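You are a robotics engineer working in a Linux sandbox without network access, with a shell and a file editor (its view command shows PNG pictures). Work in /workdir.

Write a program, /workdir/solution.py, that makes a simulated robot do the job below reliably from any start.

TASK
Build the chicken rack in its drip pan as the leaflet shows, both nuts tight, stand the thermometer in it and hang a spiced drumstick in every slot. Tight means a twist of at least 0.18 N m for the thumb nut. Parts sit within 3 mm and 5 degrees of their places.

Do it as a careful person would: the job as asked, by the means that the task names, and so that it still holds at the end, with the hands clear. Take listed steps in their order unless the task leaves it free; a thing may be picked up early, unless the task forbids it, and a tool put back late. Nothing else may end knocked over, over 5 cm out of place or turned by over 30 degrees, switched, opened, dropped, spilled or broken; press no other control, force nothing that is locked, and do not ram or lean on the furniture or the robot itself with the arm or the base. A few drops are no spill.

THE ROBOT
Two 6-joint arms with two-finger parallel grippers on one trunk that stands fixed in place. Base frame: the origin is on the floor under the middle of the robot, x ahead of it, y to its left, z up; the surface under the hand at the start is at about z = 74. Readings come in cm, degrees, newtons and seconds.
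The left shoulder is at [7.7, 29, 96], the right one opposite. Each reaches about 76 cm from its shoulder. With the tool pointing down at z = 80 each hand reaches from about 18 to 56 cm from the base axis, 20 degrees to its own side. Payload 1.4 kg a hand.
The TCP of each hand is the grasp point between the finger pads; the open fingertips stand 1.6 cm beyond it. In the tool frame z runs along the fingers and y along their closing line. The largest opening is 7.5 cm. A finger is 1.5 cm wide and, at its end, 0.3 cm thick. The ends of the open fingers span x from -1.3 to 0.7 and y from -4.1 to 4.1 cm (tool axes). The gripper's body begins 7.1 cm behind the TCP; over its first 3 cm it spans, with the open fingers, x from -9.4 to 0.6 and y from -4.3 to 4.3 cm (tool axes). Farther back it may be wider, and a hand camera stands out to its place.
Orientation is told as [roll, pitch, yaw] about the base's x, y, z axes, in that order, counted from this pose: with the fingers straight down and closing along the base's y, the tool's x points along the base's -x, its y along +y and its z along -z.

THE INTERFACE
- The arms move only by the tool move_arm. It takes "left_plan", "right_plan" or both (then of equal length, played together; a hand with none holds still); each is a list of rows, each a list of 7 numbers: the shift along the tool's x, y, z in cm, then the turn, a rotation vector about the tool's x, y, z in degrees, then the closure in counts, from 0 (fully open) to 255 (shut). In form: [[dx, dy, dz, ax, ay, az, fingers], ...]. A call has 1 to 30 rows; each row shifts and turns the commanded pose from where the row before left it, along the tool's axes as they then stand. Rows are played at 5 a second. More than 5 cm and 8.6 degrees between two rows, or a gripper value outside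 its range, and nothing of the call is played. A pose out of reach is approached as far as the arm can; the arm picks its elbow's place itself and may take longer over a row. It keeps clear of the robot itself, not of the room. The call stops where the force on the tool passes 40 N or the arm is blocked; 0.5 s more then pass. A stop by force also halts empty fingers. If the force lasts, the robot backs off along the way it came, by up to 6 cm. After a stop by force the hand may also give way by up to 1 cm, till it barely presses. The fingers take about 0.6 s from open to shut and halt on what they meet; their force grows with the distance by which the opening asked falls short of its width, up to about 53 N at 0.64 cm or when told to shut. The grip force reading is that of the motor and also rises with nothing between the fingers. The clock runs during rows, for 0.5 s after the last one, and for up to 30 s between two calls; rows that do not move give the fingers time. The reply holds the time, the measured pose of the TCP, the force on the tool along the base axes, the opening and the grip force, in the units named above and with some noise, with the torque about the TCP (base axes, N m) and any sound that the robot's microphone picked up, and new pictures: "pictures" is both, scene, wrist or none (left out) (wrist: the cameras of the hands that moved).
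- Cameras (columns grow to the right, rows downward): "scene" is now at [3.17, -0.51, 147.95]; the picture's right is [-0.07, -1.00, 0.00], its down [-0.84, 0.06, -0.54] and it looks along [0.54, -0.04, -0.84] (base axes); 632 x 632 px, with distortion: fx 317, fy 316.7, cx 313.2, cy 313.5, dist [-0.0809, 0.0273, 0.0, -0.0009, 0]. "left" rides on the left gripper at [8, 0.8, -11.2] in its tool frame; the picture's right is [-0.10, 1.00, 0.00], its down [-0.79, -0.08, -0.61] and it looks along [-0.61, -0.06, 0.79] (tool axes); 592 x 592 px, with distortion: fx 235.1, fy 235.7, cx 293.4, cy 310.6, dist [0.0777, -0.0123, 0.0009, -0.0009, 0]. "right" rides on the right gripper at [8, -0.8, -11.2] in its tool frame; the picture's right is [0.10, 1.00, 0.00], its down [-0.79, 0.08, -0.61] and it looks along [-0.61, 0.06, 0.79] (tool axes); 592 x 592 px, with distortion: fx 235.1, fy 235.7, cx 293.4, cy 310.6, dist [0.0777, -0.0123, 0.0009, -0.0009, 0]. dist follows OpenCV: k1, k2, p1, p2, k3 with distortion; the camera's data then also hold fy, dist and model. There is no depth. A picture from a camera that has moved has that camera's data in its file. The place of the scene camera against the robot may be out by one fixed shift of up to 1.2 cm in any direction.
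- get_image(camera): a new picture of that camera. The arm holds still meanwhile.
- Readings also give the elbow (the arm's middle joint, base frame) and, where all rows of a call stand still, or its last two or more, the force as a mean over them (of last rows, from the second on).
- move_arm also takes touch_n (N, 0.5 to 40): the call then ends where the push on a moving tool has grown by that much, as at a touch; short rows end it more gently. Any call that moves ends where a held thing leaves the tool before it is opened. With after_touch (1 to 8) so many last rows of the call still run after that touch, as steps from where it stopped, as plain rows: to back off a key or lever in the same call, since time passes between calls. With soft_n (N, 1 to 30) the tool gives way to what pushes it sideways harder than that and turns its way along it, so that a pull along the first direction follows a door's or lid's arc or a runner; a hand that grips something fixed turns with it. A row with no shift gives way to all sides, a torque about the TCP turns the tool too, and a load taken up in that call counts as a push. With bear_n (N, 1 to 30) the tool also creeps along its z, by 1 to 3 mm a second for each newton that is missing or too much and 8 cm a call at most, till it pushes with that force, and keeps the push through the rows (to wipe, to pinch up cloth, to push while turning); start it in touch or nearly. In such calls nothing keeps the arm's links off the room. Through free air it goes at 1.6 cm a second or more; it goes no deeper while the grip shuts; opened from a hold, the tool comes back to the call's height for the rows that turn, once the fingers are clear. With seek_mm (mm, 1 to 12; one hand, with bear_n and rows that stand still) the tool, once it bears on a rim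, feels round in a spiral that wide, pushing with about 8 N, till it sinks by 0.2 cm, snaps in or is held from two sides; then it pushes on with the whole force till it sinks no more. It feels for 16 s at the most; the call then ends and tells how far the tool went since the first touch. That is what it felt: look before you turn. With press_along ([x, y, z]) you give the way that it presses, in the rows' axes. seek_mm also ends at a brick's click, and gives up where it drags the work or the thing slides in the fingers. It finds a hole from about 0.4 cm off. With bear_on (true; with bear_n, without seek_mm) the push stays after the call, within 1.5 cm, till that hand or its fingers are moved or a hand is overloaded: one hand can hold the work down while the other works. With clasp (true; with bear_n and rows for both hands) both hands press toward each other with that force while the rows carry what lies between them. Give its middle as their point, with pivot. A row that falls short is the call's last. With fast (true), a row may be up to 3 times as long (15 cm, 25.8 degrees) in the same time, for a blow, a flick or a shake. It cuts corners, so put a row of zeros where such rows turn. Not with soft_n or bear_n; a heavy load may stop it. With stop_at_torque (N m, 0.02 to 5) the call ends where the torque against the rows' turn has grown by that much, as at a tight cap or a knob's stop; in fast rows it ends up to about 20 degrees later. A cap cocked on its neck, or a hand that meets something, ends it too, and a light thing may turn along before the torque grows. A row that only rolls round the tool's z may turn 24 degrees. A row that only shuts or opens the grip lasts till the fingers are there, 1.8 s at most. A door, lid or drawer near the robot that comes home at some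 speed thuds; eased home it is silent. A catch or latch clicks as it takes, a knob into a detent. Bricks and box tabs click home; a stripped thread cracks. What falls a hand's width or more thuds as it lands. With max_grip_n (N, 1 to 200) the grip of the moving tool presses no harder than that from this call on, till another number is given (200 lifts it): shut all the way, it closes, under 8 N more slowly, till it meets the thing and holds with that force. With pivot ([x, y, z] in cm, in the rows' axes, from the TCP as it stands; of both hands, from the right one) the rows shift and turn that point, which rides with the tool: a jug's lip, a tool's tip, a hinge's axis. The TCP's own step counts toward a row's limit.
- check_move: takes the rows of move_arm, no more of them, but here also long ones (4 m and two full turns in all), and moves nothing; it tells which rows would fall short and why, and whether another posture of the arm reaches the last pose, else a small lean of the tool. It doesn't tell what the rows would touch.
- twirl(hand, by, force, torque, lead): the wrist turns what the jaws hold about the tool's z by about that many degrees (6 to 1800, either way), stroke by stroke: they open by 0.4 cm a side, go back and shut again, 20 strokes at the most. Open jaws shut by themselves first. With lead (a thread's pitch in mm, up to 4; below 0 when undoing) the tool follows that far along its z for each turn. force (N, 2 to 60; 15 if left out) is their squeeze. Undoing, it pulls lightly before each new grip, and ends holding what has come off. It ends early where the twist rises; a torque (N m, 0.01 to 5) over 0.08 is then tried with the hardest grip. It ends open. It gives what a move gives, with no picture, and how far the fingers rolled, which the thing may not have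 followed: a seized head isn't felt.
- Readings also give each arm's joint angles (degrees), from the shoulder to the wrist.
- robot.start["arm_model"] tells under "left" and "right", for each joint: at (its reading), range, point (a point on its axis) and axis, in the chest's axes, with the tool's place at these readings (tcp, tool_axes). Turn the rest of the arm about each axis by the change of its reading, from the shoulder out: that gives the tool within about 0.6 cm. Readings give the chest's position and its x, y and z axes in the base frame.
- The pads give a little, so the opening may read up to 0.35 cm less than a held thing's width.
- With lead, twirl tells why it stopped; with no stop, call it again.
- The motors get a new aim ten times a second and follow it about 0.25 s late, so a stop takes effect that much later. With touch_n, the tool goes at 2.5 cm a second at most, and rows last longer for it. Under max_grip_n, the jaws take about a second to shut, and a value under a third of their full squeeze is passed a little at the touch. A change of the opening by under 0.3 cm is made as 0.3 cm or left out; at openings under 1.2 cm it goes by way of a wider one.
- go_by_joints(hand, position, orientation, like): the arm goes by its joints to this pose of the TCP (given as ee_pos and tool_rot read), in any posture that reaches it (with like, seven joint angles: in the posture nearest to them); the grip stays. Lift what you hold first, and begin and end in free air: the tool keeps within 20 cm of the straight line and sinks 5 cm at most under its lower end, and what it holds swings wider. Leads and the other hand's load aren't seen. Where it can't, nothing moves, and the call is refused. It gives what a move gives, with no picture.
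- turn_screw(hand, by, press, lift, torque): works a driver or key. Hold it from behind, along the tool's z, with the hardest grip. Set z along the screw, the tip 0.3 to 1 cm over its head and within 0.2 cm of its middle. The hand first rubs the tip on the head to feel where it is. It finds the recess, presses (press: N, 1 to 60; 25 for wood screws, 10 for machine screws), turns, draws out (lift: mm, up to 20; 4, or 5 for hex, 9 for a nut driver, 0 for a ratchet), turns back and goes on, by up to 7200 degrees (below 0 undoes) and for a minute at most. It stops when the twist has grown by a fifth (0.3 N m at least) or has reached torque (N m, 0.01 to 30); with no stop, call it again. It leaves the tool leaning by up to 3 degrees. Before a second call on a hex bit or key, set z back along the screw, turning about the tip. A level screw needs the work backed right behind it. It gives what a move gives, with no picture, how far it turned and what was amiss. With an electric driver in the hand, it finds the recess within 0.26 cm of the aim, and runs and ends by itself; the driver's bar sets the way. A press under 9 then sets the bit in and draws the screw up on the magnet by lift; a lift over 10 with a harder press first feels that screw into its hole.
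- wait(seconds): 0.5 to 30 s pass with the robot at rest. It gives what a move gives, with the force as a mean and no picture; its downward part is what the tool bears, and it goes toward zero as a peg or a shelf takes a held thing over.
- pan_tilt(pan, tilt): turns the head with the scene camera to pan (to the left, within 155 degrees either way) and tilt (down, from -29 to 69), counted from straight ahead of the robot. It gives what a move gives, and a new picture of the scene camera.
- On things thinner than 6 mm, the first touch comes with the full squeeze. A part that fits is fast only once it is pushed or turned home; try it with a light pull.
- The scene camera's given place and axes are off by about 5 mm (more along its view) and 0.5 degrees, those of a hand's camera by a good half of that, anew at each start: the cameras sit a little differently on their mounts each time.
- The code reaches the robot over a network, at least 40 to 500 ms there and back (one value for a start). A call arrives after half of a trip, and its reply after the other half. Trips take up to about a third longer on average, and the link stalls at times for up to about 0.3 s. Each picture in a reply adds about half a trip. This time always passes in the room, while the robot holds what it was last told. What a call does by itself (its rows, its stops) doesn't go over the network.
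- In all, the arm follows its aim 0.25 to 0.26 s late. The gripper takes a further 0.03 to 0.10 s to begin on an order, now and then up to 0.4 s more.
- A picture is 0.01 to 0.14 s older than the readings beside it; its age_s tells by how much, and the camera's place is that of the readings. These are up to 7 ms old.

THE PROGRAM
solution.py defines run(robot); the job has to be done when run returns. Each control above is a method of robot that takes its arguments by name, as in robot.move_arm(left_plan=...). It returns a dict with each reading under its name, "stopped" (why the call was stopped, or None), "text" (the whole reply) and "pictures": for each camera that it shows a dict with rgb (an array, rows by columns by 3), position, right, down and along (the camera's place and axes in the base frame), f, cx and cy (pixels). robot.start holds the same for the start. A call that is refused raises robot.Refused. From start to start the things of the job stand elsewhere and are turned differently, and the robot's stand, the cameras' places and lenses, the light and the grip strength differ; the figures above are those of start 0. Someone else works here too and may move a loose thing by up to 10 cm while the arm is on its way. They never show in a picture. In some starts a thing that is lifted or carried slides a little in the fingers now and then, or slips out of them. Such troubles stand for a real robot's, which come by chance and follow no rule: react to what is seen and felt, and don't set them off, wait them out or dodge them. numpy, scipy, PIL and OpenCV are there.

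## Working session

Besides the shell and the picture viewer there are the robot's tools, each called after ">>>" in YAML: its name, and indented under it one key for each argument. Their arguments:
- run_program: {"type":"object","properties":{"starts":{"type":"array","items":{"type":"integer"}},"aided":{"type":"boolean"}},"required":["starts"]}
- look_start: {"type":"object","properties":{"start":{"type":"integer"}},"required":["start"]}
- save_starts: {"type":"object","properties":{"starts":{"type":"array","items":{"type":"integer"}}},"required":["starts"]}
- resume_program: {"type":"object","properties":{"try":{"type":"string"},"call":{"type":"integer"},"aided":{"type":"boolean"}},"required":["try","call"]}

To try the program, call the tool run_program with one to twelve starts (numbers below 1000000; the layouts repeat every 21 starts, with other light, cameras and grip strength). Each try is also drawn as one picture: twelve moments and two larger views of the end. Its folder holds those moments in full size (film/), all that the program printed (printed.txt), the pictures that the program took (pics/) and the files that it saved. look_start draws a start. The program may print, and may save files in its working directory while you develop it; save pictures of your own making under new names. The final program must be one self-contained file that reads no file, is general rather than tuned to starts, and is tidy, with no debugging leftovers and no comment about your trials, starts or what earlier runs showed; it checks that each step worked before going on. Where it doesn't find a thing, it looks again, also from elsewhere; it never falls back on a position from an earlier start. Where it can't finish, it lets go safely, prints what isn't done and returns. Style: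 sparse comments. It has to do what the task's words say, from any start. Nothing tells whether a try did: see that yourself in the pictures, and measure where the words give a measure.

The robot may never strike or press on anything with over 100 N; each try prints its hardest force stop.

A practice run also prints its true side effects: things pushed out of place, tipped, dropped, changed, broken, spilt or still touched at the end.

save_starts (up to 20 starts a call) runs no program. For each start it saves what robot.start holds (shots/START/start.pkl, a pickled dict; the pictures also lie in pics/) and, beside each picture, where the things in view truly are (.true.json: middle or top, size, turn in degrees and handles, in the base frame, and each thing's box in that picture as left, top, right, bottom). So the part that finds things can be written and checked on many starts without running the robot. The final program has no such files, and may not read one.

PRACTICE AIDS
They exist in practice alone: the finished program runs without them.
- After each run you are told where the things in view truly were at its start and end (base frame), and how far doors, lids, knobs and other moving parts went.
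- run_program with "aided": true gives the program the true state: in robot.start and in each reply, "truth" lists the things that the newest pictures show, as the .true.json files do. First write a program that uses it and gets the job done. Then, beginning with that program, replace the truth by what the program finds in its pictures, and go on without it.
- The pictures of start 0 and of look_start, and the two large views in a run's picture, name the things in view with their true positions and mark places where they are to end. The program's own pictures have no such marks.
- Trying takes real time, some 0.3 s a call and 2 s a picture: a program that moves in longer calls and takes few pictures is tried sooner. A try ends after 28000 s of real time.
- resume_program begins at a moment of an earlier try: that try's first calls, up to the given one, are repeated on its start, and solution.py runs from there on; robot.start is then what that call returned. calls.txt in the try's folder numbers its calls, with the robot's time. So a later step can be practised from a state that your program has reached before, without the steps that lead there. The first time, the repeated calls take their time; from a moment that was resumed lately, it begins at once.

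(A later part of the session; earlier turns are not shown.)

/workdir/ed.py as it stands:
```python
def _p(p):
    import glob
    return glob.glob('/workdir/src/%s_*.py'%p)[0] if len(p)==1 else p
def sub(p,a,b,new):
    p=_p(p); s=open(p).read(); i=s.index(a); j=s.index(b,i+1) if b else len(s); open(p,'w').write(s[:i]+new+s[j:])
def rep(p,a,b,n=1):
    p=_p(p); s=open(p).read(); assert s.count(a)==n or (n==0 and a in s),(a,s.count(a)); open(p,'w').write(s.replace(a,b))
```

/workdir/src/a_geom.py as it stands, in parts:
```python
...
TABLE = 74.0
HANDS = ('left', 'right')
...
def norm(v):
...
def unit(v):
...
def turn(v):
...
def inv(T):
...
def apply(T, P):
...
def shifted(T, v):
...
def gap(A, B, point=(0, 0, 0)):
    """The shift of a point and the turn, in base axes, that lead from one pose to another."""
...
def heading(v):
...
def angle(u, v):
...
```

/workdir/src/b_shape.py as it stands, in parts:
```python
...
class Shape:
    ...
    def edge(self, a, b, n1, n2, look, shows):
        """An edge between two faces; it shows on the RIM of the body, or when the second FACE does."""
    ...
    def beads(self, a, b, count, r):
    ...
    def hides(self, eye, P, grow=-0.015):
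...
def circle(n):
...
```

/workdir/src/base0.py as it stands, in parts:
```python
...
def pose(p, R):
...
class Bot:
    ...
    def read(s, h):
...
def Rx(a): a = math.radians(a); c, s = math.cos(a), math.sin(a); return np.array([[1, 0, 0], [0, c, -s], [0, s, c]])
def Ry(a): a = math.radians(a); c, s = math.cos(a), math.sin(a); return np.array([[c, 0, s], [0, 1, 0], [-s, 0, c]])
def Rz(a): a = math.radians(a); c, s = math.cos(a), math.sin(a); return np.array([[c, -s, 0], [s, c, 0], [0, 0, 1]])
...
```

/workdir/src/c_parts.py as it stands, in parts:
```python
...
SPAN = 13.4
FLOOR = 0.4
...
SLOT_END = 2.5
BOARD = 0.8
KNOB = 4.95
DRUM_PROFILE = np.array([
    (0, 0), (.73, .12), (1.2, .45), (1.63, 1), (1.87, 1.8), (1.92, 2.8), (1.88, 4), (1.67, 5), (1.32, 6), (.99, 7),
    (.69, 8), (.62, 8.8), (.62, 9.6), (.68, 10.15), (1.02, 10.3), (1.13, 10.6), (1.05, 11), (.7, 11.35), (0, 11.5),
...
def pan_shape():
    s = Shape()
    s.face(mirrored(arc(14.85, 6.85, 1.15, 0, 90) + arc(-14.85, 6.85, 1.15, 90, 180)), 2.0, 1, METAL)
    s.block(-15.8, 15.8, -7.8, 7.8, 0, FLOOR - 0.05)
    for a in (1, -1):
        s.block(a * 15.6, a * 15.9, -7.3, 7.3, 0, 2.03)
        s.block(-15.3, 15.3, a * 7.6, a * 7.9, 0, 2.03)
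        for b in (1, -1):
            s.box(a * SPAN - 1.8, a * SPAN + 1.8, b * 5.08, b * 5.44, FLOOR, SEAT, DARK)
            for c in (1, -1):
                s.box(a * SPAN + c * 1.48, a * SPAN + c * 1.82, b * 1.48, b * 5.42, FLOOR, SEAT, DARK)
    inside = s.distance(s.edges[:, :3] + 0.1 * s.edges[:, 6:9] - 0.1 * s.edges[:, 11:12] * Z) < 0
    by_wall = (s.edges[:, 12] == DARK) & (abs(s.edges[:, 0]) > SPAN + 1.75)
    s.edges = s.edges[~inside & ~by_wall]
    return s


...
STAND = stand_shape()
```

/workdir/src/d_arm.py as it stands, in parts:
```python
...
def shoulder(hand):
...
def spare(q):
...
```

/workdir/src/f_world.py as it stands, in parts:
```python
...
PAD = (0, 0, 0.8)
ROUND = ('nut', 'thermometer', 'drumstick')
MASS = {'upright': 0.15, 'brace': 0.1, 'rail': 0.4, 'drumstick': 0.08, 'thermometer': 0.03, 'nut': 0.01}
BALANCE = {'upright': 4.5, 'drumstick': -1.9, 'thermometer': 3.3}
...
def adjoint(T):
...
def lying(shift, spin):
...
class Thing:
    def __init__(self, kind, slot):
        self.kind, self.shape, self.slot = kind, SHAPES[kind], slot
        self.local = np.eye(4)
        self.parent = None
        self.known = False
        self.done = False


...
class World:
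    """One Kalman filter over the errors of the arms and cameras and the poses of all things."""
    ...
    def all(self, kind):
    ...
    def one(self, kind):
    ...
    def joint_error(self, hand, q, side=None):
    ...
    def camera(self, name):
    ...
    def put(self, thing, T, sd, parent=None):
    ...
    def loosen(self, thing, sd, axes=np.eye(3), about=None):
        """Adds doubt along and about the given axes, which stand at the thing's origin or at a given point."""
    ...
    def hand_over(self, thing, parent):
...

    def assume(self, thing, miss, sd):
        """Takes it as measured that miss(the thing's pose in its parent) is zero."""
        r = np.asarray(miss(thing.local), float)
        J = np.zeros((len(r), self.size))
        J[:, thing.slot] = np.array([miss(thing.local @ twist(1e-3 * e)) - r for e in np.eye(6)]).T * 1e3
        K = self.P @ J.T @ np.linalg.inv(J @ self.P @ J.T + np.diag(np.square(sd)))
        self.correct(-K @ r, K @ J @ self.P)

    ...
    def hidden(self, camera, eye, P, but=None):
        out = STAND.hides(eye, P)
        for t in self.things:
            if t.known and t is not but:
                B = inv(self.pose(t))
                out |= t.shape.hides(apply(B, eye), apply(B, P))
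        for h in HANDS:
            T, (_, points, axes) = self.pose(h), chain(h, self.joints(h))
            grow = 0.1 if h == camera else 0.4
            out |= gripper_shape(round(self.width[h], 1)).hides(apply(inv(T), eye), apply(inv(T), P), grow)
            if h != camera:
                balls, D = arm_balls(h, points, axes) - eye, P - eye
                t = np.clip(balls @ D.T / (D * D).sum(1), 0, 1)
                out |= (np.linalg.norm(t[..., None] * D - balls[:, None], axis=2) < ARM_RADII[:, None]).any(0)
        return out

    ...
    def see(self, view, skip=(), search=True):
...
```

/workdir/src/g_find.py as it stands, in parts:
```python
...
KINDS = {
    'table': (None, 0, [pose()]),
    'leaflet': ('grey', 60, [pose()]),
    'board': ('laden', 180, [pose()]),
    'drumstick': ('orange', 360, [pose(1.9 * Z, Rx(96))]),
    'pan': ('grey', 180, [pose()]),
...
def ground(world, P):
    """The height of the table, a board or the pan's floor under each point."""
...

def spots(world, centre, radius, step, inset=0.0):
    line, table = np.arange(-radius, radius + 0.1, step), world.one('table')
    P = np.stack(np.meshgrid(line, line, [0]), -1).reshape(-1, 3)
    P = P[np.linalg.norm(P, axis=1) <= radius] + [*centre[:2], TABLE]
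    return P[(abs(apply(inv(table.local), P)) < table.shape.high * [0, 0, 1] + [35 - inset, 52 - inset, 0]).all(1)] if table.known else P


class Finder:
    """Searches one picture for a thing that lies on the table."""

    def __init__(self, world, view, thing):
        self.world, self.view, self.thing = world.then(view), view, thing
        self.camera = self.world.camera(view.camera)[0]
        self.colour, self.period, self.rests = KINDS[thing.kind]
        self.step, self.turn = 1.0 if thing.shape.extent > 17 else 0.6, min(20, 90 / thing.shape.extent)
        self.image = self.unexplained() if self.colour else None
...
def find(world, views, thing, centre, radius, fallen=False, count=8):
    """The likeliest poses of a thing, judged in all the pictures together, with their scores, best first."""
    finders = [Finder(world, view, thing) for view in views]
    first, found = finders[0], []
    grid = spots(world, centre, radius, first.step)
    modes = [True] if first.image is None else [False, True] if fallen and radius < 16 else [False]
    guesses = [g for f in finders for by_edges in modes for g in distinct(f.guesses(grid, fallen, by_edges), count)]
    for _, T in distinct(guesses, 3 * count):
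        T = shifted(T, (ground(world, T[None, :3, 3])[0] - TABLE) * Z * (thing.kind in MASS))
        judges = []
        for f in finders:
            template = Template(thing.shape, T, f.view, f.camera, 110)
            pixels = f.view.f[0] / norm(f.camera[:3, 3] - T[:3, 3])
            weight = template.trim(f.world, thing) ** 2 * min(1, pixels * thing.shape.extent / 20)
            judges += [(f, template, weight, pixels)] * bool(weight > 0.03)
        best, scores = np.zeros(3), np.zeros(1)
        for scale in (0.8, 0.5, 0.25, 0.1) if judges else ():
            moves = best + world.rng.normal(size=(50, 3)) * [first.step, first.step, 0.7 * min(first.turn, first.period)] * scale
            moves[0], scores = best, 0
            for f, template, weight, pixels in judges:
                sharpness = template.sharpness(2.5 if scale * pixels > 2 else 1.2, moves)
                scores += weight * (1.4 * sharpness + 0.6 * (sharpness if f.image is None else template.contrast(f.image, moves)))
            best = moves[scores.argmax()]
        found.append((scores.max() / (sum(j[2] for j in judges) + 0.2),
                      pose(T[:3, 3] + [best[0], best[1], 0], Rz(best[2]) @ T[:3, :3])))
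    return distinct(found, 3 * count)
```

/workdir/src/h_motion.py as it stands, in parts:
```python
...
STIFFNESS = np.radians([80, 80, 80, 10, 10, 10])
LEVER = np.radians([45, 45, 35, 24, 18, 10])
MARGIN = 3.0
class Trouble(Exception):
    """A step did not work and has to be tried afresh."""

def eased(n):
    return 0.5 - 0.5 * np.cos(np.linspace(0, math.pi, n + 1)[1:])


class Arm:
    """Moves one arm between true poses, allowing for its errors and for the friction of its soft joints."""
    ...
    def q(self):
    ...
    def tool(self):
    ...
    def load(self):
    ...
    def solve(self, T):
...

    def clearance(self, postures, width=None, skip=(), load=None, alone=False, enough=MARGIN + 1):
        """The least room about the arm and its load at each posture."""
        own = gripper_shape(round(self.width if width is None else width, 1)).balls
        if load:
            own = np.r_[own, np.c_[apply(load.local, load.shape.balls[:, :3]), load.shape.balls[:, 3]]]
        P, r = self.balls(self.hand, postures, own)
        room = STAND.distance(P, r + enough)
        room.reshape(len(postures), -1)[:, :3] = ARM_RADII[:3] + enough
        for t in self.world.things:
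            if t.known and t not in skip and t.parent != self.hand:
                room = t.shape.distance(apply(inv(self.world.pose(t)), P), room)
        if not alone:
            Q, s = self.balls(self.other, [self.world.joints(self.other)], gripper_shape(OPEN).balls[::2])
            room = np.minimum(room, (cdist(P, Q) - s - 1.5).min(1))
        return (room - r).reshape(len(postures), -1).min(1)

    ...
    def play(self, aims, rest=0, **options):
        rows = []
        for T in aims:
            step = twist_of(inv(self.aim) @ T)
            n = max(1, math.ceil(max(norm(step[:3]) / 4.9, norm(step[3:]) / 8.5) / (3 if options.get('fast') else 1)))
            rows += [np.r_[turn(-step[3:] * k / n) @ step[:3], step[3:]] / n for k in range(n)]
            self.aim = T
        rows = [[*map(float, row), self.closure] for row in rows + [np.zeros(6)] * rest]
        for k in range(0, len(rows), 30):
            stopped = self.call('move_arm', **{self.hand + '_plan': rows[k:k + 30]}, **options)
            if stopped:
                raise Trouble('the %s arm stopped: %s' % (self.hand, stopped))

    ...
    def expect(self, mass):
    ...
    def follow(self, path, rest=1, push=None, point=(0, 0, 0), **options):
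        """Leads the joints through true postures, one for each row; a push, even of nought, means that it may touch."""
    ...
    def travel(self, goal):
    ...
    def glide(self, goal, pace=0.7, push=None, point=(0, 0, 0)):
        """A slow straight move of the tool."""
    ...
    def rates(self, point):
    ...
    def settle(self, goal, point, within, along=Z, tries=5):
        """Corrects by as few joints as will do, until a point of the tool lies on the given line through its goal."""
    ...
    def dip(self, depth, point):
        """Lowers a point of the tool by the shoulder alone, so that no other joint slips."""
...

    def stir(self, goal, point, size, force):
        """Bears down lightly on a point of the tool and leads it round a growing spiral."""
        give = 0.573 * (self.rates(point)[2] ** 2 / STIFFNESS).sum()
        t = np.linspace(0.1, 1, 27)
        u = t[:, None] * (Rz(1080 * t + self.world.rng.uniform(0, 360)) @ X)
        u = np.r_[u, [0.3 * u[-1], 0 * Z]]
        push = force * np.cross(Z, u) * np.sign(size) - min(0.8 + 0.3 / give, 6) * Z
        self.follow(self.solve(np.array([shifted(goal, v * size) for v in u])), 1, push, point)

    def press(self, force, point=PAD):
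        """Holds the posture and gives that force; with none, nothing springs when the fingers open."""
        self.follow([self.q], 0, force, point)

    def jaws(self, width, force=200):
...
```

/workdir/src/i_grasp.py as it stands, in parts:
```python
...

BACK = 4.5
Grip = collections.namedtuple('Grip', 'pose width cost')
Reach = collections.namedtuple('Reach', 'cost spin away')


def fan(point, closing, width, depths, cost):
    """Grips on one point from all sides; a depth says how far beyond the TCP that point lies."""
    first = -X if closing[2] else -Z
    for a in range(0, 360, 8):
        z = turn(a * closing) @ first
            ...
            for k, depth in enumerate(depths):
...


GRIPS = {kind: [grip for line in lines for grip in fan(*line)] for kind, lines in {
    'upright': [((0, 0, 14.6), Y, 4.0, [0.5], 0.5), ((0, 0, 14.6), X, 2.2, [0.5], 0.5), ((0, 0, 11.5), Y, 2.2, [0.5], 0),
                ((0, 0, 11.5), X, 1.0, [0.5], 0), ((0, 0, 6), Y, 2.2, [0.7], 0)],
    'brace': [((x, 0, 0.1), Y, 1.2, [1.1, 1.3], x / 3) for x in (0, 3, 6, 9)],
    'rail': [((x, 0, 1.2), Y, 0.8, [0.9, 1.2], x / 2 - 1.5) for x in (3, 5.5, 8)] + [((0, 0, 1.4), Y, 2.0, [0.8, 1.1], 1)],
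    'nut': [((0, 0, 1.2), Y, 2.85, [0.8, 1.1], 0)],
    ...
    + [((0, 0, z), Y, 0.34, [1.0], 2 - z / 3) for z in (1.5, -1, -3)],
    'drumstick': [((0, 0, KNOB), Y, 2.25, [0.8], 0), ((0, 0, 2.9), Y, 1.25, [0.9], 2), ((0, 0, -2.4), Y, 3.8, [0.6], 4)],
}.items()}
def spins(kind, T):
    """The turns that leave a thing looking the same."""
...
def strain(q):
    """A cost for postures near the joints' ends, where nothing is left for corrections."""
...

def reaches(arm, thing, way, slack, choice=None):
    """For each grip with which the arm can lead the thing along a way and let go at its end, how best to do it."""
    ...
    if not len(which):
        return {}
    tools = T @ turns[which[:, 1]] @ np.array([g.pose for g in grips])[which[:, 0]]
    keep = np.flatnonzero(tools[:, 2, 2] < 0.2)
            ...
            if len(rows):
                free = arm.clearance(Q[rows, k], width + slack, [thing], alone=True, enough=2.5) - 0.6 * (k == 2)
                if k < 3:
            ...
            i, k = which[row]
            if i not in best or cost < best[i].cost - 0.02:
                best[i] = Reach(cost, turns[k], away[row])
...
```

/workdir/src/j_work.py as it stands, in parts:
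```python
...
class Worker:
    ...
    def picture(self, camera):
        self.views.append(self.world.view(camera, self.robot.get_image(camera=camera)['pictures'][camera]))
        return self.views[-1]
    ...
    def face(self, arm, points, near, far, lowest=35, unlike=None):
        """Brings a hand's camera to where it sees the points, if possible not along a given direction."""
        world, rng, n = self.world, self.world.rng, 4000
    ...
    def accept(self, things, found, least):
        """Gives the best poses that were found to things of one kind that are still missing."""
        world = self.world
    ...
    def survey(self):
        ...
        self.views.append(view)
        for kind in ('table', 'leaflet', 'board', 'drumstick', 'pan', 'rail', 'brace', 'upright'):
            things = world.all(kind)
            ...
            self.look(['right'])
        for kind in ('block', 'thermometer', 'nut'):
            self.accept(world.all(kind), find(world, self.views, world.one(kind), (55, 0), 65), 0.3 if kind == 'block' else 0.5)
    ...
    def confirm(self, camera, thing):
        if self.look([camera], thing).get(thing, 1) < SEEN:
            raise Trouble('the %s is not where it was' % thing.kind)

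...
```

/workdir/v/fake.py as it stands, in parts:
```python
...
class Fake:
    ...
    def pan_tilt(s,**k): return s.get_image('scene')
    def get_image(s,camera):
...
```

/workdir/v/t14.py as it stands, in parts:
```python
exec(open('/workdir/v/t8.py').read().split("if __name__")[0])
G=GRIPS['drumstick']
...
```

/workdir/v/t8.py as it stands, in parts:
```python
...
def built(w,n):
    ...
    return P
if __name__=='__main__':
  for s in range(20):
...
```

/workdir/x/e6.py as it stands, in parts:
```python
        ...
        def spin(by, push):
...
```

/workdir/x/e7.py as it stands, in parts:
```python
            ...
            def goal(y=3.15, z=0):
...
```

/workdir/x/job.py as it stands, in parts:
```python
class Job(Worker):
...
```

```bash
cd /workdir; mkdir -p old; cp -r src old/src_a; cp x/job.py old/job_a.py; mv src/base0.py old/ ; python - <<'E'
from ed import *
rep('f',"""        self.known = False
        self.done = False
""","""        self.known = self.lost = self.done = False
""")
rep('f',"""    def assume(self, thing, miss, sd):""",'''    def respin(self, thing, spin):
        """Turns the frame of a thing that looks the same after that turn."""
        A = adjoint(inv(spin))
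        self.P[thing.slot] = A @ self.P[thing.slot]
        self.P[:, thing.slot] = self.P[:, thing.slot] @ A.T
        thing.local = thing.local @ spin

    def assume(self, thing, miss, sd):''')
rep('f',"""MASS = {'upright'""","""MASS = {'pan': 0, 'upright'""")
rep('f',"out = STAND.hides(eye, P)","out = STAND.hides(eye, P, 1.0 * (camera == 'scene'))")
rep('g',"* Z * (thing.kind in MASS))","* Z * bool(MASS.get(thing.kind)))")
rep('c',"""    inside = s.distance(s.edges""","""        s.beads((-14.9, a * 6.9, 1), (14.9, a * 6.9, 1), 16, 1)
        s.beads((a * 14.9, -5, 1), (a * 14.9, 5, 1), 6, 1)
    inside = s.distance(s.edges""")
sub('g',"def spots(","class Finder",'''def on_table(world, P, inset=0.0):
    table = world.one('table')
    return (abs(apply(inv(table.local), P))[:, :2] < np.array(TABLE_HALF) - inset).all(1) | (not table.known)


def spots(world, centre, radius, step):
    line = np.arange(-radius, radius + 0.1, step)
    P = np.stack(np.meshgrid(line, line, [0]), -1).reshape(-1, 3)
    P = P[np.linalg.norm(P, axis=1) <= radius] + [*centre[:2], TABLE]
    return P[on_table(world, P)]


''')
rep('c',"BOARD = 0.8\n","BOARD = 0.8\nTABLE_HALF = (35, 52)\n")
# motion
rep('h',"def clearance(self, postures, width=None, skip=(), load=None, alone=False, enough=MARGIN + 1):","def clearance(self, postures, width=None, skip=(), load=None, apart=1.5, enough=MARGIN + 1):")
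rep('h',"""        if not alone:
""","""        if apart:
""")
rep('h',"(cdist(P, Q) - s - 1.5)","(cdist(P, Q) - s - apart)")
rep('h',"""            if stopped:
                raise Trouble('the %s arm stopped: %s' % (self.hand, stopped))""","""            if stopped:
                raise (Tight if 'stop_at_torque' in options and 'torque' in stopped else Trouble)(stopped)""")
rep('h',"""def eased(n):""",'''class Tight(Trouble):
    """A turn has ended on the torque that was asked for."""


def eased(n):''')
sub('h',"    def stir(","    def press(",'''    def stir(self, goal, point, size, force, swing=0):
        """Bears down lightly on a point of the tool and leads it round a growing spiral, turning to and fro."""
        give = 0.573 * (self.rates(point)[2] ** 2 / STIFFNESS).sum()
        t = np.linspace(0.1, 1, 27)
        u = t[:, None] * (Rz(1080 * t + self.world.rng.uniform(0, 360)) @ X)
        u = np.r_[u, [0.3 * u[-1], 0 * Z]]
        push = force * np.cross(Z, u) * np.sign(size) - min(1.3 + 0.3 / give, 6) * Z
        turns = Rz(swing * np.sin(np.linspace(0, 2 * math.pi, len(u))))
        path = [pose(apply(goal, point) + v * size, R @ goal[:3, :3]) @ inv(pose(point)) for v, R in zip(u, turns)]
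        self.follow(self.solve(np.array(path)), 1, push, point)

''')
sub('i',"BACK = 4.5","def fan(","""BACK = 4.5
Grip = collections.namedtuple('Grip', 'pose width cost')
Reach = collections.namedtuple('Reach', 'cost spin away opening')


""")
rep('i',"""    'upright': [((0, 0, 14.6), Y""","""    'pan': [((15.75, 0, 1.5), X, 0.3, [1.1], 0)] + [((x, 7.75, 1.5), Y, 0.3, [1.1], 1) for x in (-9, 0, 9)],
    'upright': [((0, 0, 14.6), Y""")
rep('i',""", ((0, 0, 2.9), Y, 1.25, [0.9], 2), ((0, 0, -2.4), Y, 3.8, [0.6], 4)],""",""", ((0, 0, SHANK), Y, 1.25, [0.9], 2)],""")
rep('c',"KNOB = 4.95\n","KNOB = 4.95\nSHANK = 2.9\n")
sub('i',"def reaches(","    tools = T @",'''def reaches(arm, thing, way, slack, grips):
    """For each of the grips with which the arm can lead the thing along a way and let go, how best to do it."""
    if not grips:
        return {}
    T, carried = way[-1], np.array(way[:-1]) @ inv(way[-1])
    names, grips, turns = list(grips), list(grips.values()), np.array(spins(thing.kind, T))
    which = np.array(list(itertools.product(range(len(grips)), range(len(turns)))))
''')
rep('i',"[thing], alone=True, enough=2.5)","[thing], apart=0, enough=2.5)")
sub('i',"            if i not in best or cost",None,'''            if names[i] not in best or cost < best[names[i]].cost - 0.02:
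                best[names[i]] = Reach(cost, turns[k], away[row], width + slack)
    return best


def sweep(arm, nut, centre, grip):
    """The widest range of headings, high to low, through which the arm can turn a nut with that grip."""
    headings = np.arange(0, 360, 4)
    Q = arm.solve(np.array([pose(centre, R) for R in Rz(headings)]) @ grip)
    free = (spare(Q) > [3, 3, 7, 3, 12, 5]).all(1)
    if free.any():
        free[free] = arm.clearance(Q[free], 4.2, [nut], apart=0, enough=1) > 0.45
    runs = [(np.roll(free, -i).argmin() - 1, i) for i in range(len(free))]
    steps, i = max(runs)
    return headings[i] + 4 * steps, headings[i]


def room_for(world, thing, T):
    """The least room between a thing in that pose and what else stands on the ground."""
    P, r = apply(T, thing.shape.balls[:, :3]), thing.shape.balls[:, 3]
    below = ('table', 'board') if T[2, 3] + thing.shape.low[2] > TABLE + 99 or (P[:, 2] - r).min() > TABLE + 0.6 else ('table',)
    others = [t for t in world.things if t.known and thing not in (t, t.parent) and t.kind not in below]
    return min((t.shape.distance(apply(inv(world.pose(t)), P), r + 5) - r).min() for t in others)


def resting_places(world, thing, rests):
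    """Free places on the table, or for food on a board, in random order."""
    rng, balls = world.rng, thing.shape.balls
    for k in range(9000):
        T = pose((rng.uniform(23, 58), rng.uniform(-55, 50), TABLE), Rz(rng.uniform(0, 360))) @ rests[k % len(rests)]
        P = apply(T, balls[:, :3])
        feet = (P[P[:, 2] - balls[:, 3] < TABLE + 0.4, None] + 1.3 * circle(6)).reshape(-1, 3)
        height = BOARD if thing.kind == 'drumstick' and k < 7000 else 0
        if on_table(world, np.r_[P, feet], 3).all() and (ground(world, feet) == TABLE + height).all():
            if room_for(world, thing, shifted(T, height * Z)) > 2.2:
                yield shifted(T, height * Z)
'''.replace("T[2, 3] + thing.shape.low[2] > TABLE + 99 or ",""))
E
cat > src/j_look.py <<'E'


# ---------------------------------------------------------------- looking

PARK = np.array([-50, -10, 100, 70, 90, 0.0])
SEEN = 0.45
LIKELY = {'table': 0.1, 'block': 0.25, 'nut': 0.5, 'thermometer': 0.5}
APART = {'board': 20, 'nut': 2.5, 'drumstick': 3}


class Observer:
    def __init__(self, robot):
        self.robot = robot
        self.world = World(robot.start)
        self.arms = {h: Arm(robot, self.world, h) for h in HANDS}
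        self.pan = self.world.one('pan')
        self.views = collections.deque(maxlen=5)

    def picture(self, camera):
        self.views.append(self.world.view(camera, self.robot.get_image(camera=camera)['pictures'][camera]))
        return self.views[-1]

    def look(self, cameras, *things):
        return self.world.follow([self.picture(camera) for camera in cameras], things)

    def confirm(self, cameras, *things):
        for _ in range(2):
            seen = self.look(cameras, *things)
            missing = [t for t in things if seen.get(t, 1) < SEEN]
            if not missing:
                return
        for t in missing:
            t.lost = True
        raise Trouble('the %s is not where it was' % missing[0].kind)

    def park(self, arm):
        if norm((arm.q - PARK) * LEVER) > 5:
            arm.travel(PARK)

    def free_arm(self, point):
        return min(self.arms.values(), key=lambda arm: norm(point - shoulder(arm.hand)) + 99 * bool(arm.load))

    def face(self, arm, points, near, far, lowest=35, unlike=None):
        """Brings a hand's camera to where it sees the points, if possible not along a given direction."""
        world, rng, n = self.world, self.world.rng, 6000
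        points = np.reshape(points, (-1, 3))
        A = Rz(rng.uniform(0, 360, n)) @ Ry(rng.uniform(90 + lowest, 175, n)) @ Rz(rng.uniform(0, 360, n))
        distance, aside = rng.uniform(near, far, n), rng.uniform(-25, 25, n)
        eyes = points.mean(0) - distance[:, None] * A[:, :, 2]
        T = np.tile(np.eye(4), (n, 1, 1))
        T[:, :3, :3] = A @ Rx(aside) @ Ry(rng.uniform(5, 25, n))
        T[:, :3, 3] = eyes - T[:, :3, :3] @ world.mount[arm.hand][:3, 3]
        Q = arm.solve(T)
        cost = 2 * distance / near + strain(Q) + np.linalg.norm((Q - arm.q) * LEVER, axis=1) / 60 + abs(aside) / 80
        if unlike is not None:
            cost += 2.5 * (A[:, :, 2] @ unit(unlike)) ** 2
        best = [i for i in np.argsort(cost) if spare(Q[i]).min() > 2][:400]
        options = []
        for i in np.array(best)[arm.clearance(Q[best], load=arm.load, apart=4.5) > 2.5][:40] if best else ():
            there = copy.copy(world)
            there.q = {**world.q, arm.hand: Q[i] - world.joint_error(arm.hand, Q[i])}
            lost = there.hidden(arm.hand, eyes[i], points + 2.2 * unit(eyes[i] - points))
            seen = apply(inv(T[i] @ world.mount[arm.hand]), points)
            options.append((cost[i] + 8 * (lost | (abs(seen[:, :2]).max(1) > 1.05 * seen[:, 2])).mean(), i))
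        if options:
            arm.travel(Q[min(options)[1]])
        elif far < 60:
            self.face(arm, points, near + 5, far + 20, min(lowest, 20), unlike)
        else:
            raise Trouble('there is no place to look from')

    def accept(self, things, found, least):
        """Gives the best poses that were found to things of one kind that are still missing."""
        world, kind = self.world, things[0].kind
        for score, T in found:
            missing = [t for t in things if not t.known]
            apart = [norm(T[:3, 3] - world.pose(t)[:3, 3]) for t in world.all(kind) if t.known]
            if missing and score > least and min(apart, default=99) > APART.get(kind, 4):
                world.put(missing[0], T @ pose(R=Rz(180 * (kind == 'pan' and T[0, 0] < 0))), lying(1.0, 4))

    def scan(self, views, kind, centre=(55, 0), radius=65):
        things = self.world.all(kind)
        self.accept(things, find(self.world, views, things[0], centre, radius, count=6 + len(things)), LIKELY.get(kind, 0.45))

    def survey(self):
        world, left, right = self.world, *self.arms.values()
        for arm in self.arms.values():
            arm.travel(np.r_[min(arm.q[0], 25), PARK[1:]])
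            self.park(arm)
        for t in world.things:
            t.known = False
        view = world.view('scene', self.robot.pan_tilt(pan=-4, tilt=60)['pictures']['scene'])
        for kind in ('leaflet', 'board', 'drumstick', 'pan'):
            self.scan([view], kind, radius=40)
        if not self.pan.known:
            raise Trouble('the pan is not in sight')
        self.scan([view], 'table', self.pan.local[:3, 3] + 14 * X, 13)
        for kind in ('rail', 'brace', 'upright'):
            self.scan([view], kind)
        world.see(view, search=False)
        for x, y in ((20, 42), (25, 30), (18, 0)):
            self.face(left, self.on_top(x, y), 28, 40, 50)
            self.look(['left'])
        self.park(left)
        self.views.append(view)
        for x, y in ((15, -5), (10, -38), (28, -42), (42, -35)):
            self.face(right, self.on_top(x, y), 28, 45, 40)
            self.look(['right'])
        for kind in ('block', 'thermometer', 'nut'):
            self.scan(self.views, kind)
        world.see(self.views[-1], search=False)

    def on_top(self, x, y):
        """A point over the table, counted from the middle of its near edge."""
        return self.world.one('table').local[:3, 3] + [x - TABLE_HALF[0], y, 2]

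    def inspect(self, thing):
        """Looks at a thing closely from two sides; tells whether it is there."""
        world, along = self.world, None
        for _ in range(2):
            middle = apply(world.pose(thing), (thing.shape.low + thing.shape.high) / 2)
            arm = self.free_arm(middle)
            self.face(arm, middle, 18 + 0.5 * thing.shape.extent, 40, 40, along)
            along = middle - world.camera(arm.hand)[0][:3, 3]
            if self.look([arm.hand], thing).get(thing, 0) < SEEN + 0.1:
                return False
        return True

    def seek(self, thing):
        """Looks for a thing about where it was last, and then all over the table."""
        world = self.world
        last = world.pose(thing)[:3, 3] * [1, 1, 0] + (TABLE + 2) * Z if thing.known else self.on_top(20, -40)
        everywhere = sorted((self.on_top(x, y) for x in (12, 36) for y in (-38, -13, 13, 38)), key=lambda p: norm(p - last))
        places = [(last, 15)] * thing.known + [(p, 21) for p in everywhere]
        thing.known = thing.lost = thing.done = False
        for centre, radius in places:
            arm, along = self.free_arm(centre), None
            if not self.arms[arm.other].load:
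                self.park(self.arms[arm.other])
            for _ in range(2):
                self.face(arm, centre, 26, 42, 45, along)
                self.look([arm.hand])
                along = centre - world.camera(arm.hand)[0][:3, 3]
            self.picture('scene')
            for guess in find(world, list(self.views)[-3:], thing, centre, radius, True)[:3]:
                self.accept([thing], [guess], 0.7 * LIKELY.get(thing.kind, 0.45))
                if thing.known and self.inspect(thing):
                    return
                thing.known = False
        raise Trouble('the %s cannot be found' % thing.kind)
E
git -C /workdir status >/dev/null 2>&1; rm src/j_work.py
cat > src/k_carry.py <<'E'


# ---------------------------------------------------------------- taking and putting down

LIFT = 3.5
SQUEEZE = {'drumstick': 18, 'thermometer': 30, 'nut': 30, 'pan': 40}
Hop = collections.namedtuple('Hop', 'cost thing arm grip take give way')


def cheapest(hops):
    return min(hops, key=lambda hop: hop.cost, default=None)


def from_above(T):
    return [shifted(T, LIFT * Z), T]


class Carrier(Observer):
    hop = None

    def options(self, thing, way, slack, keys=None):
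        grips = GRIPS[thing.kind]
        return {(arm, i): reach for arm in self.arms.values() for i, reach in reaches(
            arm, thing, way, slack, {i: g for i, g in enumerate(grips) if keys is None or (arm, i) in keys}).items()}

    def pickups(self, thing):
        """The ways to take a thing; a far drumstick is met askew, and the closing fingers turn it."""
        T = self.world.pose(thing)
        found = self.options(thing, from_above(T), 1.6) or self.options(thing, from_above(T), 0.9)
        shanks = {(arm, i) for arm in self.arms.values() for i, g in enumerate(GRIPS['drumstick']) if g.width < 2}
        for skew in (20, -20, 35, -35, 50, -50) if thing.kind == 'drumstick' and len(found) < 4 else ():
            turned = pose(apply(T, SHANK * Z), Rz(skew) @ T[:3, :3]) @ pose(-SHANK * Z)
            for key, reach in self.options(thing, from_above(turned), 1.6 + abs(skew) / 15, shanks).items():
                reach = reach._replace(cost=reach.cost + abs(skew) / 25, spin=inv(T) @ turned @ reach.spin)
                found[key] = min(reach, found.get(key, reach), key=lambda r: r.cost)
        return found

    @staticmethod
    def hops(thing, starts, ends, way):
        grips = GRIPS[thing.kind]
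        return [Hop(take.cost + ends[arm, i].cost + grips[i].cost, thing, arm, grips[i], take, ends[arm, i], way)
                for (arm, i), take in starts.items() if (arm, i) in ends]

    def detour(self, thing, starts, ends):
        """A hop to a free place; if possible, one from which the next hop reaches the end."""
        T = self.world.pose(thing)
        rests = KINDS[thing.kind][2]
        rests = [rests[0], max(rests, key=lambda rest: rest[2, :3] @ T[2, :3])]
        found, good = [], 0
        for place in itertools.islice(resting_places(self.world, thing, rests), 150 * bool(starts)):
            way = from_above(place)
            onward = cheapest(self.hops(thing, self.options(thing, way, 1.6, ends), ends, way))
            hop = (onward or not found) and cheapest(self.hops(thing, starts, self.options(thing, way, 1.0, starts), way))
            if hop:
                cost = max(hop.cost, onward.cost) + 0.5 * onward.cost if onward else 99
                found.append(hop._replace(cost=cost + 1 + norm(gap(T, place)[:3]) / 40))
                good += bool(onward)
            if good == 8:
                break
        return found

    def plan(self, things, way):
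        """The best first hop toward the end of the way, for any one of the things."""
        ends = self.options(things[0], way, 1.0)
        if not ends:
            raise Trouble('the place of the %s is out of reach' % things[0].kind)
        starts = {t: self.pickups(t) for t in things}
        hops = [hop for t in things for hop in self.hops(t, starts[t], ends, way)]
        for t in sorted(things, key=lambda t: -len(starts[t])):
            if not hops or cheapest(hops).cost > 9:
                hops += self.detour(t, starts[t], ends)
        if not hops:
            raise Trouble('there is no grip on the %s' % things[0].kind)
        return cheapest(hops)

    def replan(self, way):
        """The hop along that way with the grip as it is now, if there is one."""
        hop = self.hop
        give = reaches(hop.arm, hop.thing, way, 1.0, {0: hop.grip._replace(pose=inv(hop.thing.local))}).get(0)
        if give:
            self.world.respin(hop.thing, inv(give.spin))
            self.hop = hop._replace(give=give, way=way)
        return give

    def aim(self, T):
        return T @ inv(self.hop.thing.local)

    def miss(self, T, tip=(0, 0, 0)):
        return gap(T, self.world.pose(self.hop.thing), tip)

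    def take(self, hop):
        world, arm, thing = self.world, hop.arm, hop.thing

        def target(back):
            return shifted(world.pose(thing) @ hop.take.spin @ hop.grip.pose, back * hop.take.away)

        self.park(self.arms[arm.other])
        arm.jaws(hop.take.opening)
        arm.travel(arm.solve(target(BACK)))
        self.confirm([arm.hand], thing)
        arm.glide(target(2.2))
        self.confirm([arm.hand], thing)
        arm.settle(target(2.2), PAD, (0.25, 0.25, 0.4, 2, 2, 2))
        arm.glide(target(0))
        self.confirm([arm.hand], thing)
        arm.settle(target(0), PAD, (0.12, 0.12, 0.12, 1, 1, 1))
        arm.jaws(0, SQUEEZE.get(thing.kind, 200))
        if not -0.55 < arm.width - hop.grip.width < 0.3 + (thing.kind == 'drumstick'):
            thing.lost = True
            arm.jaws(hop.take.opening)
            raise Trouble('the fingers missed the %s' % thing.kind)
        skew = min(angle(hop.take.spin[:3, 2], Z), 50) / 8 * (thing.kind == 'drumstick')
        world.hand_over(thing, arm.hand)
        world.respin(thing, hop.take.spin @ inv(hop.give.spin))
        world.loosen(thing, np.array([0.04, 0.15, 0.04, 1, 0.5, 1]) * (1 + skew), arm.tool[:3, :3], apply(arm.tool, PAD))
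        middle = apply(hop.give.spin @ hop.grip.pose, PAD)
        world.assume(thing, lambda T: apply(T, middle)[1:2], [0.04])
        arm.expect(MASS[thing.kind])
        self.hop = hop

    def let_go(self, parent=None):
        hop, arm = self.hop, self.hop.arm
        arm.press(0 * Z)
        self.world.hand_over(hop.thing, parent)
        self.hop = None
        arm.jaws(max(hop.give.opening, arm.width + 0.9))
        arm.glide(shifted(arm.tool, BACK * hop.give.away))

    def set_down(self):
        world, arm, thing, (above, place) = self.world, self.hop.arm, self.hop.thing, self.hop.way
        arm.travel(arm.solve(self.aim(above)))
        self.look([arm.hand], thing)
        arm.glide(self.aim(shifted(place, 0.4 * Z)))
        arm.dip(self.miss(place)[2] + 0.15, thing.local[:3, 3])
        self.let_go()
        world.put(thing, shifted(place, gap(place, thing.local)[:3] * [1, 1, 0]), lying(0.3, 3))
        self.confirm([arm.hand], thing)

    def discard(self):
        """Sets down what is in the hand at any free place."""
        thing = self.hop.thing
        here = self.world.pose(thing)
        for rests in (KINDS[thing.kind][2][:1], KINDS[thing.kind][2]):
            places = list(itertools.islice(resting_places(self.world, thing, rests), 150))
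            if any(self.replan(from_above(T)) for T in sorted(places, key=lambda T: norm(gap(here, T)[:3]))):
                return self.set_down()
        raise Trouble('there is no place for the %s' % thing.kind)

    def bring(self, kind, way):
        """Brings a loose thing of that kind to the start of a way, changing the grip on the table where needed."""
        world = self.world
        for _ in range(5):
            if self.hop and not (self.hop.thing.kind == kind and self.replan(way())):
                self.discard()
            if not self.hop:
                loose = [t for t in world.all(kind) if not t.done]
                if not any(t.known for t in loose):
                    self.seek(loose[0])
                loose, stations = [t for t in loose if t.known], way()
                there = [t for t in loose if norm(gap(world.pose(t), stations[-1])[:3]) < 3]
                self.take(self.plan(there or loose, stations))
                self.hop.arm.glide(shifted(self.hop.arm.tool, (1.5 if there else LIFT) * Z))
                self.confirm([self.hop.arm.hand], self.hop.thing)
                if self.hop.way is not stations:
                    self.set_down()
                    continue
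            arm = self.hop.arm
            if norm(self.miss(way()[-2])[:3]) > 2.5:
                arm.travel(arm.solve(self.aim(way()[0])))
            return arm
        raise Trouble('no grip on the %s leads to its place' % kind)

    def withdraw(self, arm):
        """Takes the hand out of a tight spot."""
        if arm.load:
            way = self.hop.way
            distances = [norm(self.miss(T)[:3]) for T in way]
            if min(distances) < 3:
                for T in way[:max(1, np.argmin(distances))][::-1]:
                    arm.glide(self.aim(T), push=0 * Z)
        elif arm.clearance([arm.q])[0] < 1.5:
            if arm.closure == 255:
                arm.jaws(arm.width + 1.2)
            goals = np.array([shifted(arm.tool, 3 * unit(share * Z - (1 - share) * arm.tool[:3, 2])) for share in (0, 0.5, 1)])
            Q = arm.solve(goals)
            arm.glide(goals[np.argmax(arm.clearance(Q) + np.minimum(spare(Q).min(1), 0))], push=0 * Z)

    def recover(self):
        """After trouble: frees the hands, and finds what has fallen or been moved."""
        world = self.world
        if self.hop:
            arm, thing = self.hop.arm, self.hop.thing
            arm.play([], 2)
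            thin = self.hop.grip.width < 0.6
            if arm.width < self.hop.grip.width - 0.6 and arm.width < 0.25 or thing is self.pan or thin and thing.lost:
                world.hand_over(thing, None)
                thing.lost, self.hop = True, None
        for arm in self.arms.values():
            self.withdraw(arm)
        if self.hop and self.hop.thing.lost:
            thing, thing.lost = self.hop.thing, False
            tries = [0.5, 1, 1.5, 2] * 6
            if world.follow([self.picture(self.hop.arm.hand)], [thing], tries).get(thing, 1) < SEEN + 0.1:
                self.discard()
        for thing in world.things:
            if thing.lost:
                self.seek(thing)
E
cat >> v/lib.py <<'E'
def surveyed(s):
    d=pickle.load(open(sorted(glob.glob(f'/workdir/runs/02[67]_start{s}/ck*.pkl'))[0],'rb'))
    class R: start=pickle.load(open('/workdir/shots/0/start.pkl','rb'))
    j=Job(R) if 'Job' in globals() else Carrier(R); w=j.world; vars(w).update(d['w'])
    for t,v in zip(w.things,d['things']): vars(t).update(v)
    b=w.one('block'); 
    if s==4: w.put(b,pose((45,-46,74)),lying(.1,.1))
    if s==0:
        for t,p in zip(w.all('nut'),((32,-38,74),(43,-47,74))): w.put(t,pose(p),lying(.1,.1))
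    if s==2: w.put(w.one('table'),pose((52.5,-2.5,74)),lying(.1,.1))
    if j.pan.local[0,0]<0: w.respin(j.pan,pose(R=Rz(180)))
    return j,w
E
cat > v/t17.py <<'E'
exec(open('/workdir/v/t8.py').read().split("if __name__")[0])
for x in (36,40,44,48,50,52,54,56):
    j,w=surveyed(10); dx=min(0,x-56+5)
    for t in w.things: t.local=shifted(t.local,dx*X)
    j.pan.local[0,3]=x; out=[]
    c=lambda o:'%d:%.1f'%(len(o),min((r.cost for r in o.values()),default=99))
    P=built(w,0); out.append('up '+c(j.options(w.one('upright'),from_above(P@pose((SPAN,0,FLOOR))),1)))
    P=built(w,2); G=P@pose((0,0,2.2)); out.append('br '+c(j.options(w.one('brace'),[G@T for T in (pose((0,4,6),Ry(-13)),pose((0,0,5),Ry(-13)),pose((0,0,1.8)),pose())],1)))
    P=built(w,3); out.append('ra '+c(j.options(w.one('rail'),from_above(P@pose((0,0,15.2))),1)))
    P=built(w,4); nut=w.one('nut')
    for e in (1,-1):
        T=P@pose((e*SPAN,0,15.5)); out.append('nut '+c(j.options(nut,from_above(T),1)))
        for a in j.arms.values():
            r=[(np.subtract(*sweep(a,nut,T[:3,3],g.pose)),round(heading(-g.pose[2::-2,2]))) for g in GRIPS['nut'] if g.pose[2,2]<-.2]
            out.append('%s %s'%(a.hand[0],[int(v) for v in max(r,key=lambda v:v[0]-abs(v[1]))]))
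    print(x,*out)
E
v/py v/t17.py
```

```text
36 up 44:0.6 br 21:0.8 ra 104:0.5 nut 46:0.9 l [128, -40] r [148, -40] nut 62:0.7 l [228, 0] r [228, 0]
40 up 37:0.6 br 20:0.8 ra 98:0.5 nut 42:0.9 l [100, -40] r [120, -40] nut 63:0.7 l [228, 0] r [232, 0]
44 up 31:0.6 br 20:0.8 ra 95:0.5 nut 30:1.0 l [72, -48] r [88, -40] nut 68:0.7 l [228, 0] r [228, 0]
48 up 19:0.7 br 19:0.8 ra 81:0.5 nut 25:1.0 l [52, -48] r [52, -48] nut 73:0.8 l [220, -8] r [228, 0]
50 up 18:0.7 br 16:0.8 ra 72:0.5 nut 24:1.0 l [-4, 0] r [-4, 0] nut 71:0.8 l [220, -8] r [228, 0]
52 up 15:0.7 br 14:0.8 ra 64:0.5 nut 22:1.1 l [-4, 0] r [-4, 0] nut 68:0.8 l [180, -8] r [228, 0]
54 up 13:0.8 br 8:0.8 ra 56:0.5 nut 18:1.2 l [-4, 0] r [-4, 0] nut 68:0.8 l [160, -24] r [220, -8]
56 up 11:0.8 br 6:0.8 ra 51:0.6 nut 13:1.3 l [-4, 0] r [-4, 0] nut 67:0.8 l [148, -24] r [220, -8]
```

```bash
cd /workdir; sed -i 's/v\[0\]-abs(v\[1\])/v[0]*(1-abs(v[1])\/150)/; s/for x in (36,40,44,48,50,52,54,56)/for x in (28,32,36,48,50,52,54,56,58,60)/' v/t17.py; v/py v/t17.py
```

```text
28 up 47:0.5 br 29:0.8 ra 144:0.5 nut 67:0.8 l [164, -16] r [220, -8] nut 0:99.0 l [-4, 72] r [-4, 72]
32 up 49:0.5 br 22:0.8 ra 134:0.5 nut 58:0.8 l [148, -32] r [152, -16] nut 55:0.7 l [220, -8] r [232, 0]
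36 up 44:0.6 br 21:0.8 ra 104:0.5 nut 46:0.9 l [128, -40] r [140, -32] nut 62:0.7 l [228, 0] r [228, 0]
48 up 19:0.7 br 19:0.8 ra 81:0.5 nut 25:1.0 l [52, -48] r [52, -48] nut 73:0.8 l [220, -8] r [228, 0]
50 up 18:0.7 br 16:0.8 ra 72:0.5 nut 24:1.0 l [48, -64] r [40, -48] nut 71:0.8 l [220, -8] r [228, 0]
52 up 15:0.7 br 14:0.8 ra 64:0.5 nut 22:1.1 l [48, -72] r [40, -72] nut 68:0.8 l [180, -8] r [228, 0]
54 up 13:0.8 br 8:0.8 ra 56:0.5 nut 18:1.2 l [40, -72] r [36, -72] nut 68:0.8 l [152, -16] r [220, -8]
56 up 11:0.8 br 6:0.8 ra 51:0.6 nut 13:1.3 l [32, -72] r [28, -72] nut 67:0.8 l [148, -24] r [220, -8]
58 up 10:0.9 br 2:1.6 ra 46:0.6 nut 6:1.7 l [24, -72] r [20, -72] nut 60:0.8 l [144, -32] r [196, -8]
60 up 8:0.9 br 0:99.0 ra 42:0.7 nut 1:2.3 l [12, -72] r [12, -72] nut 59:0.8 l [128, -32] r [152, -16]
```

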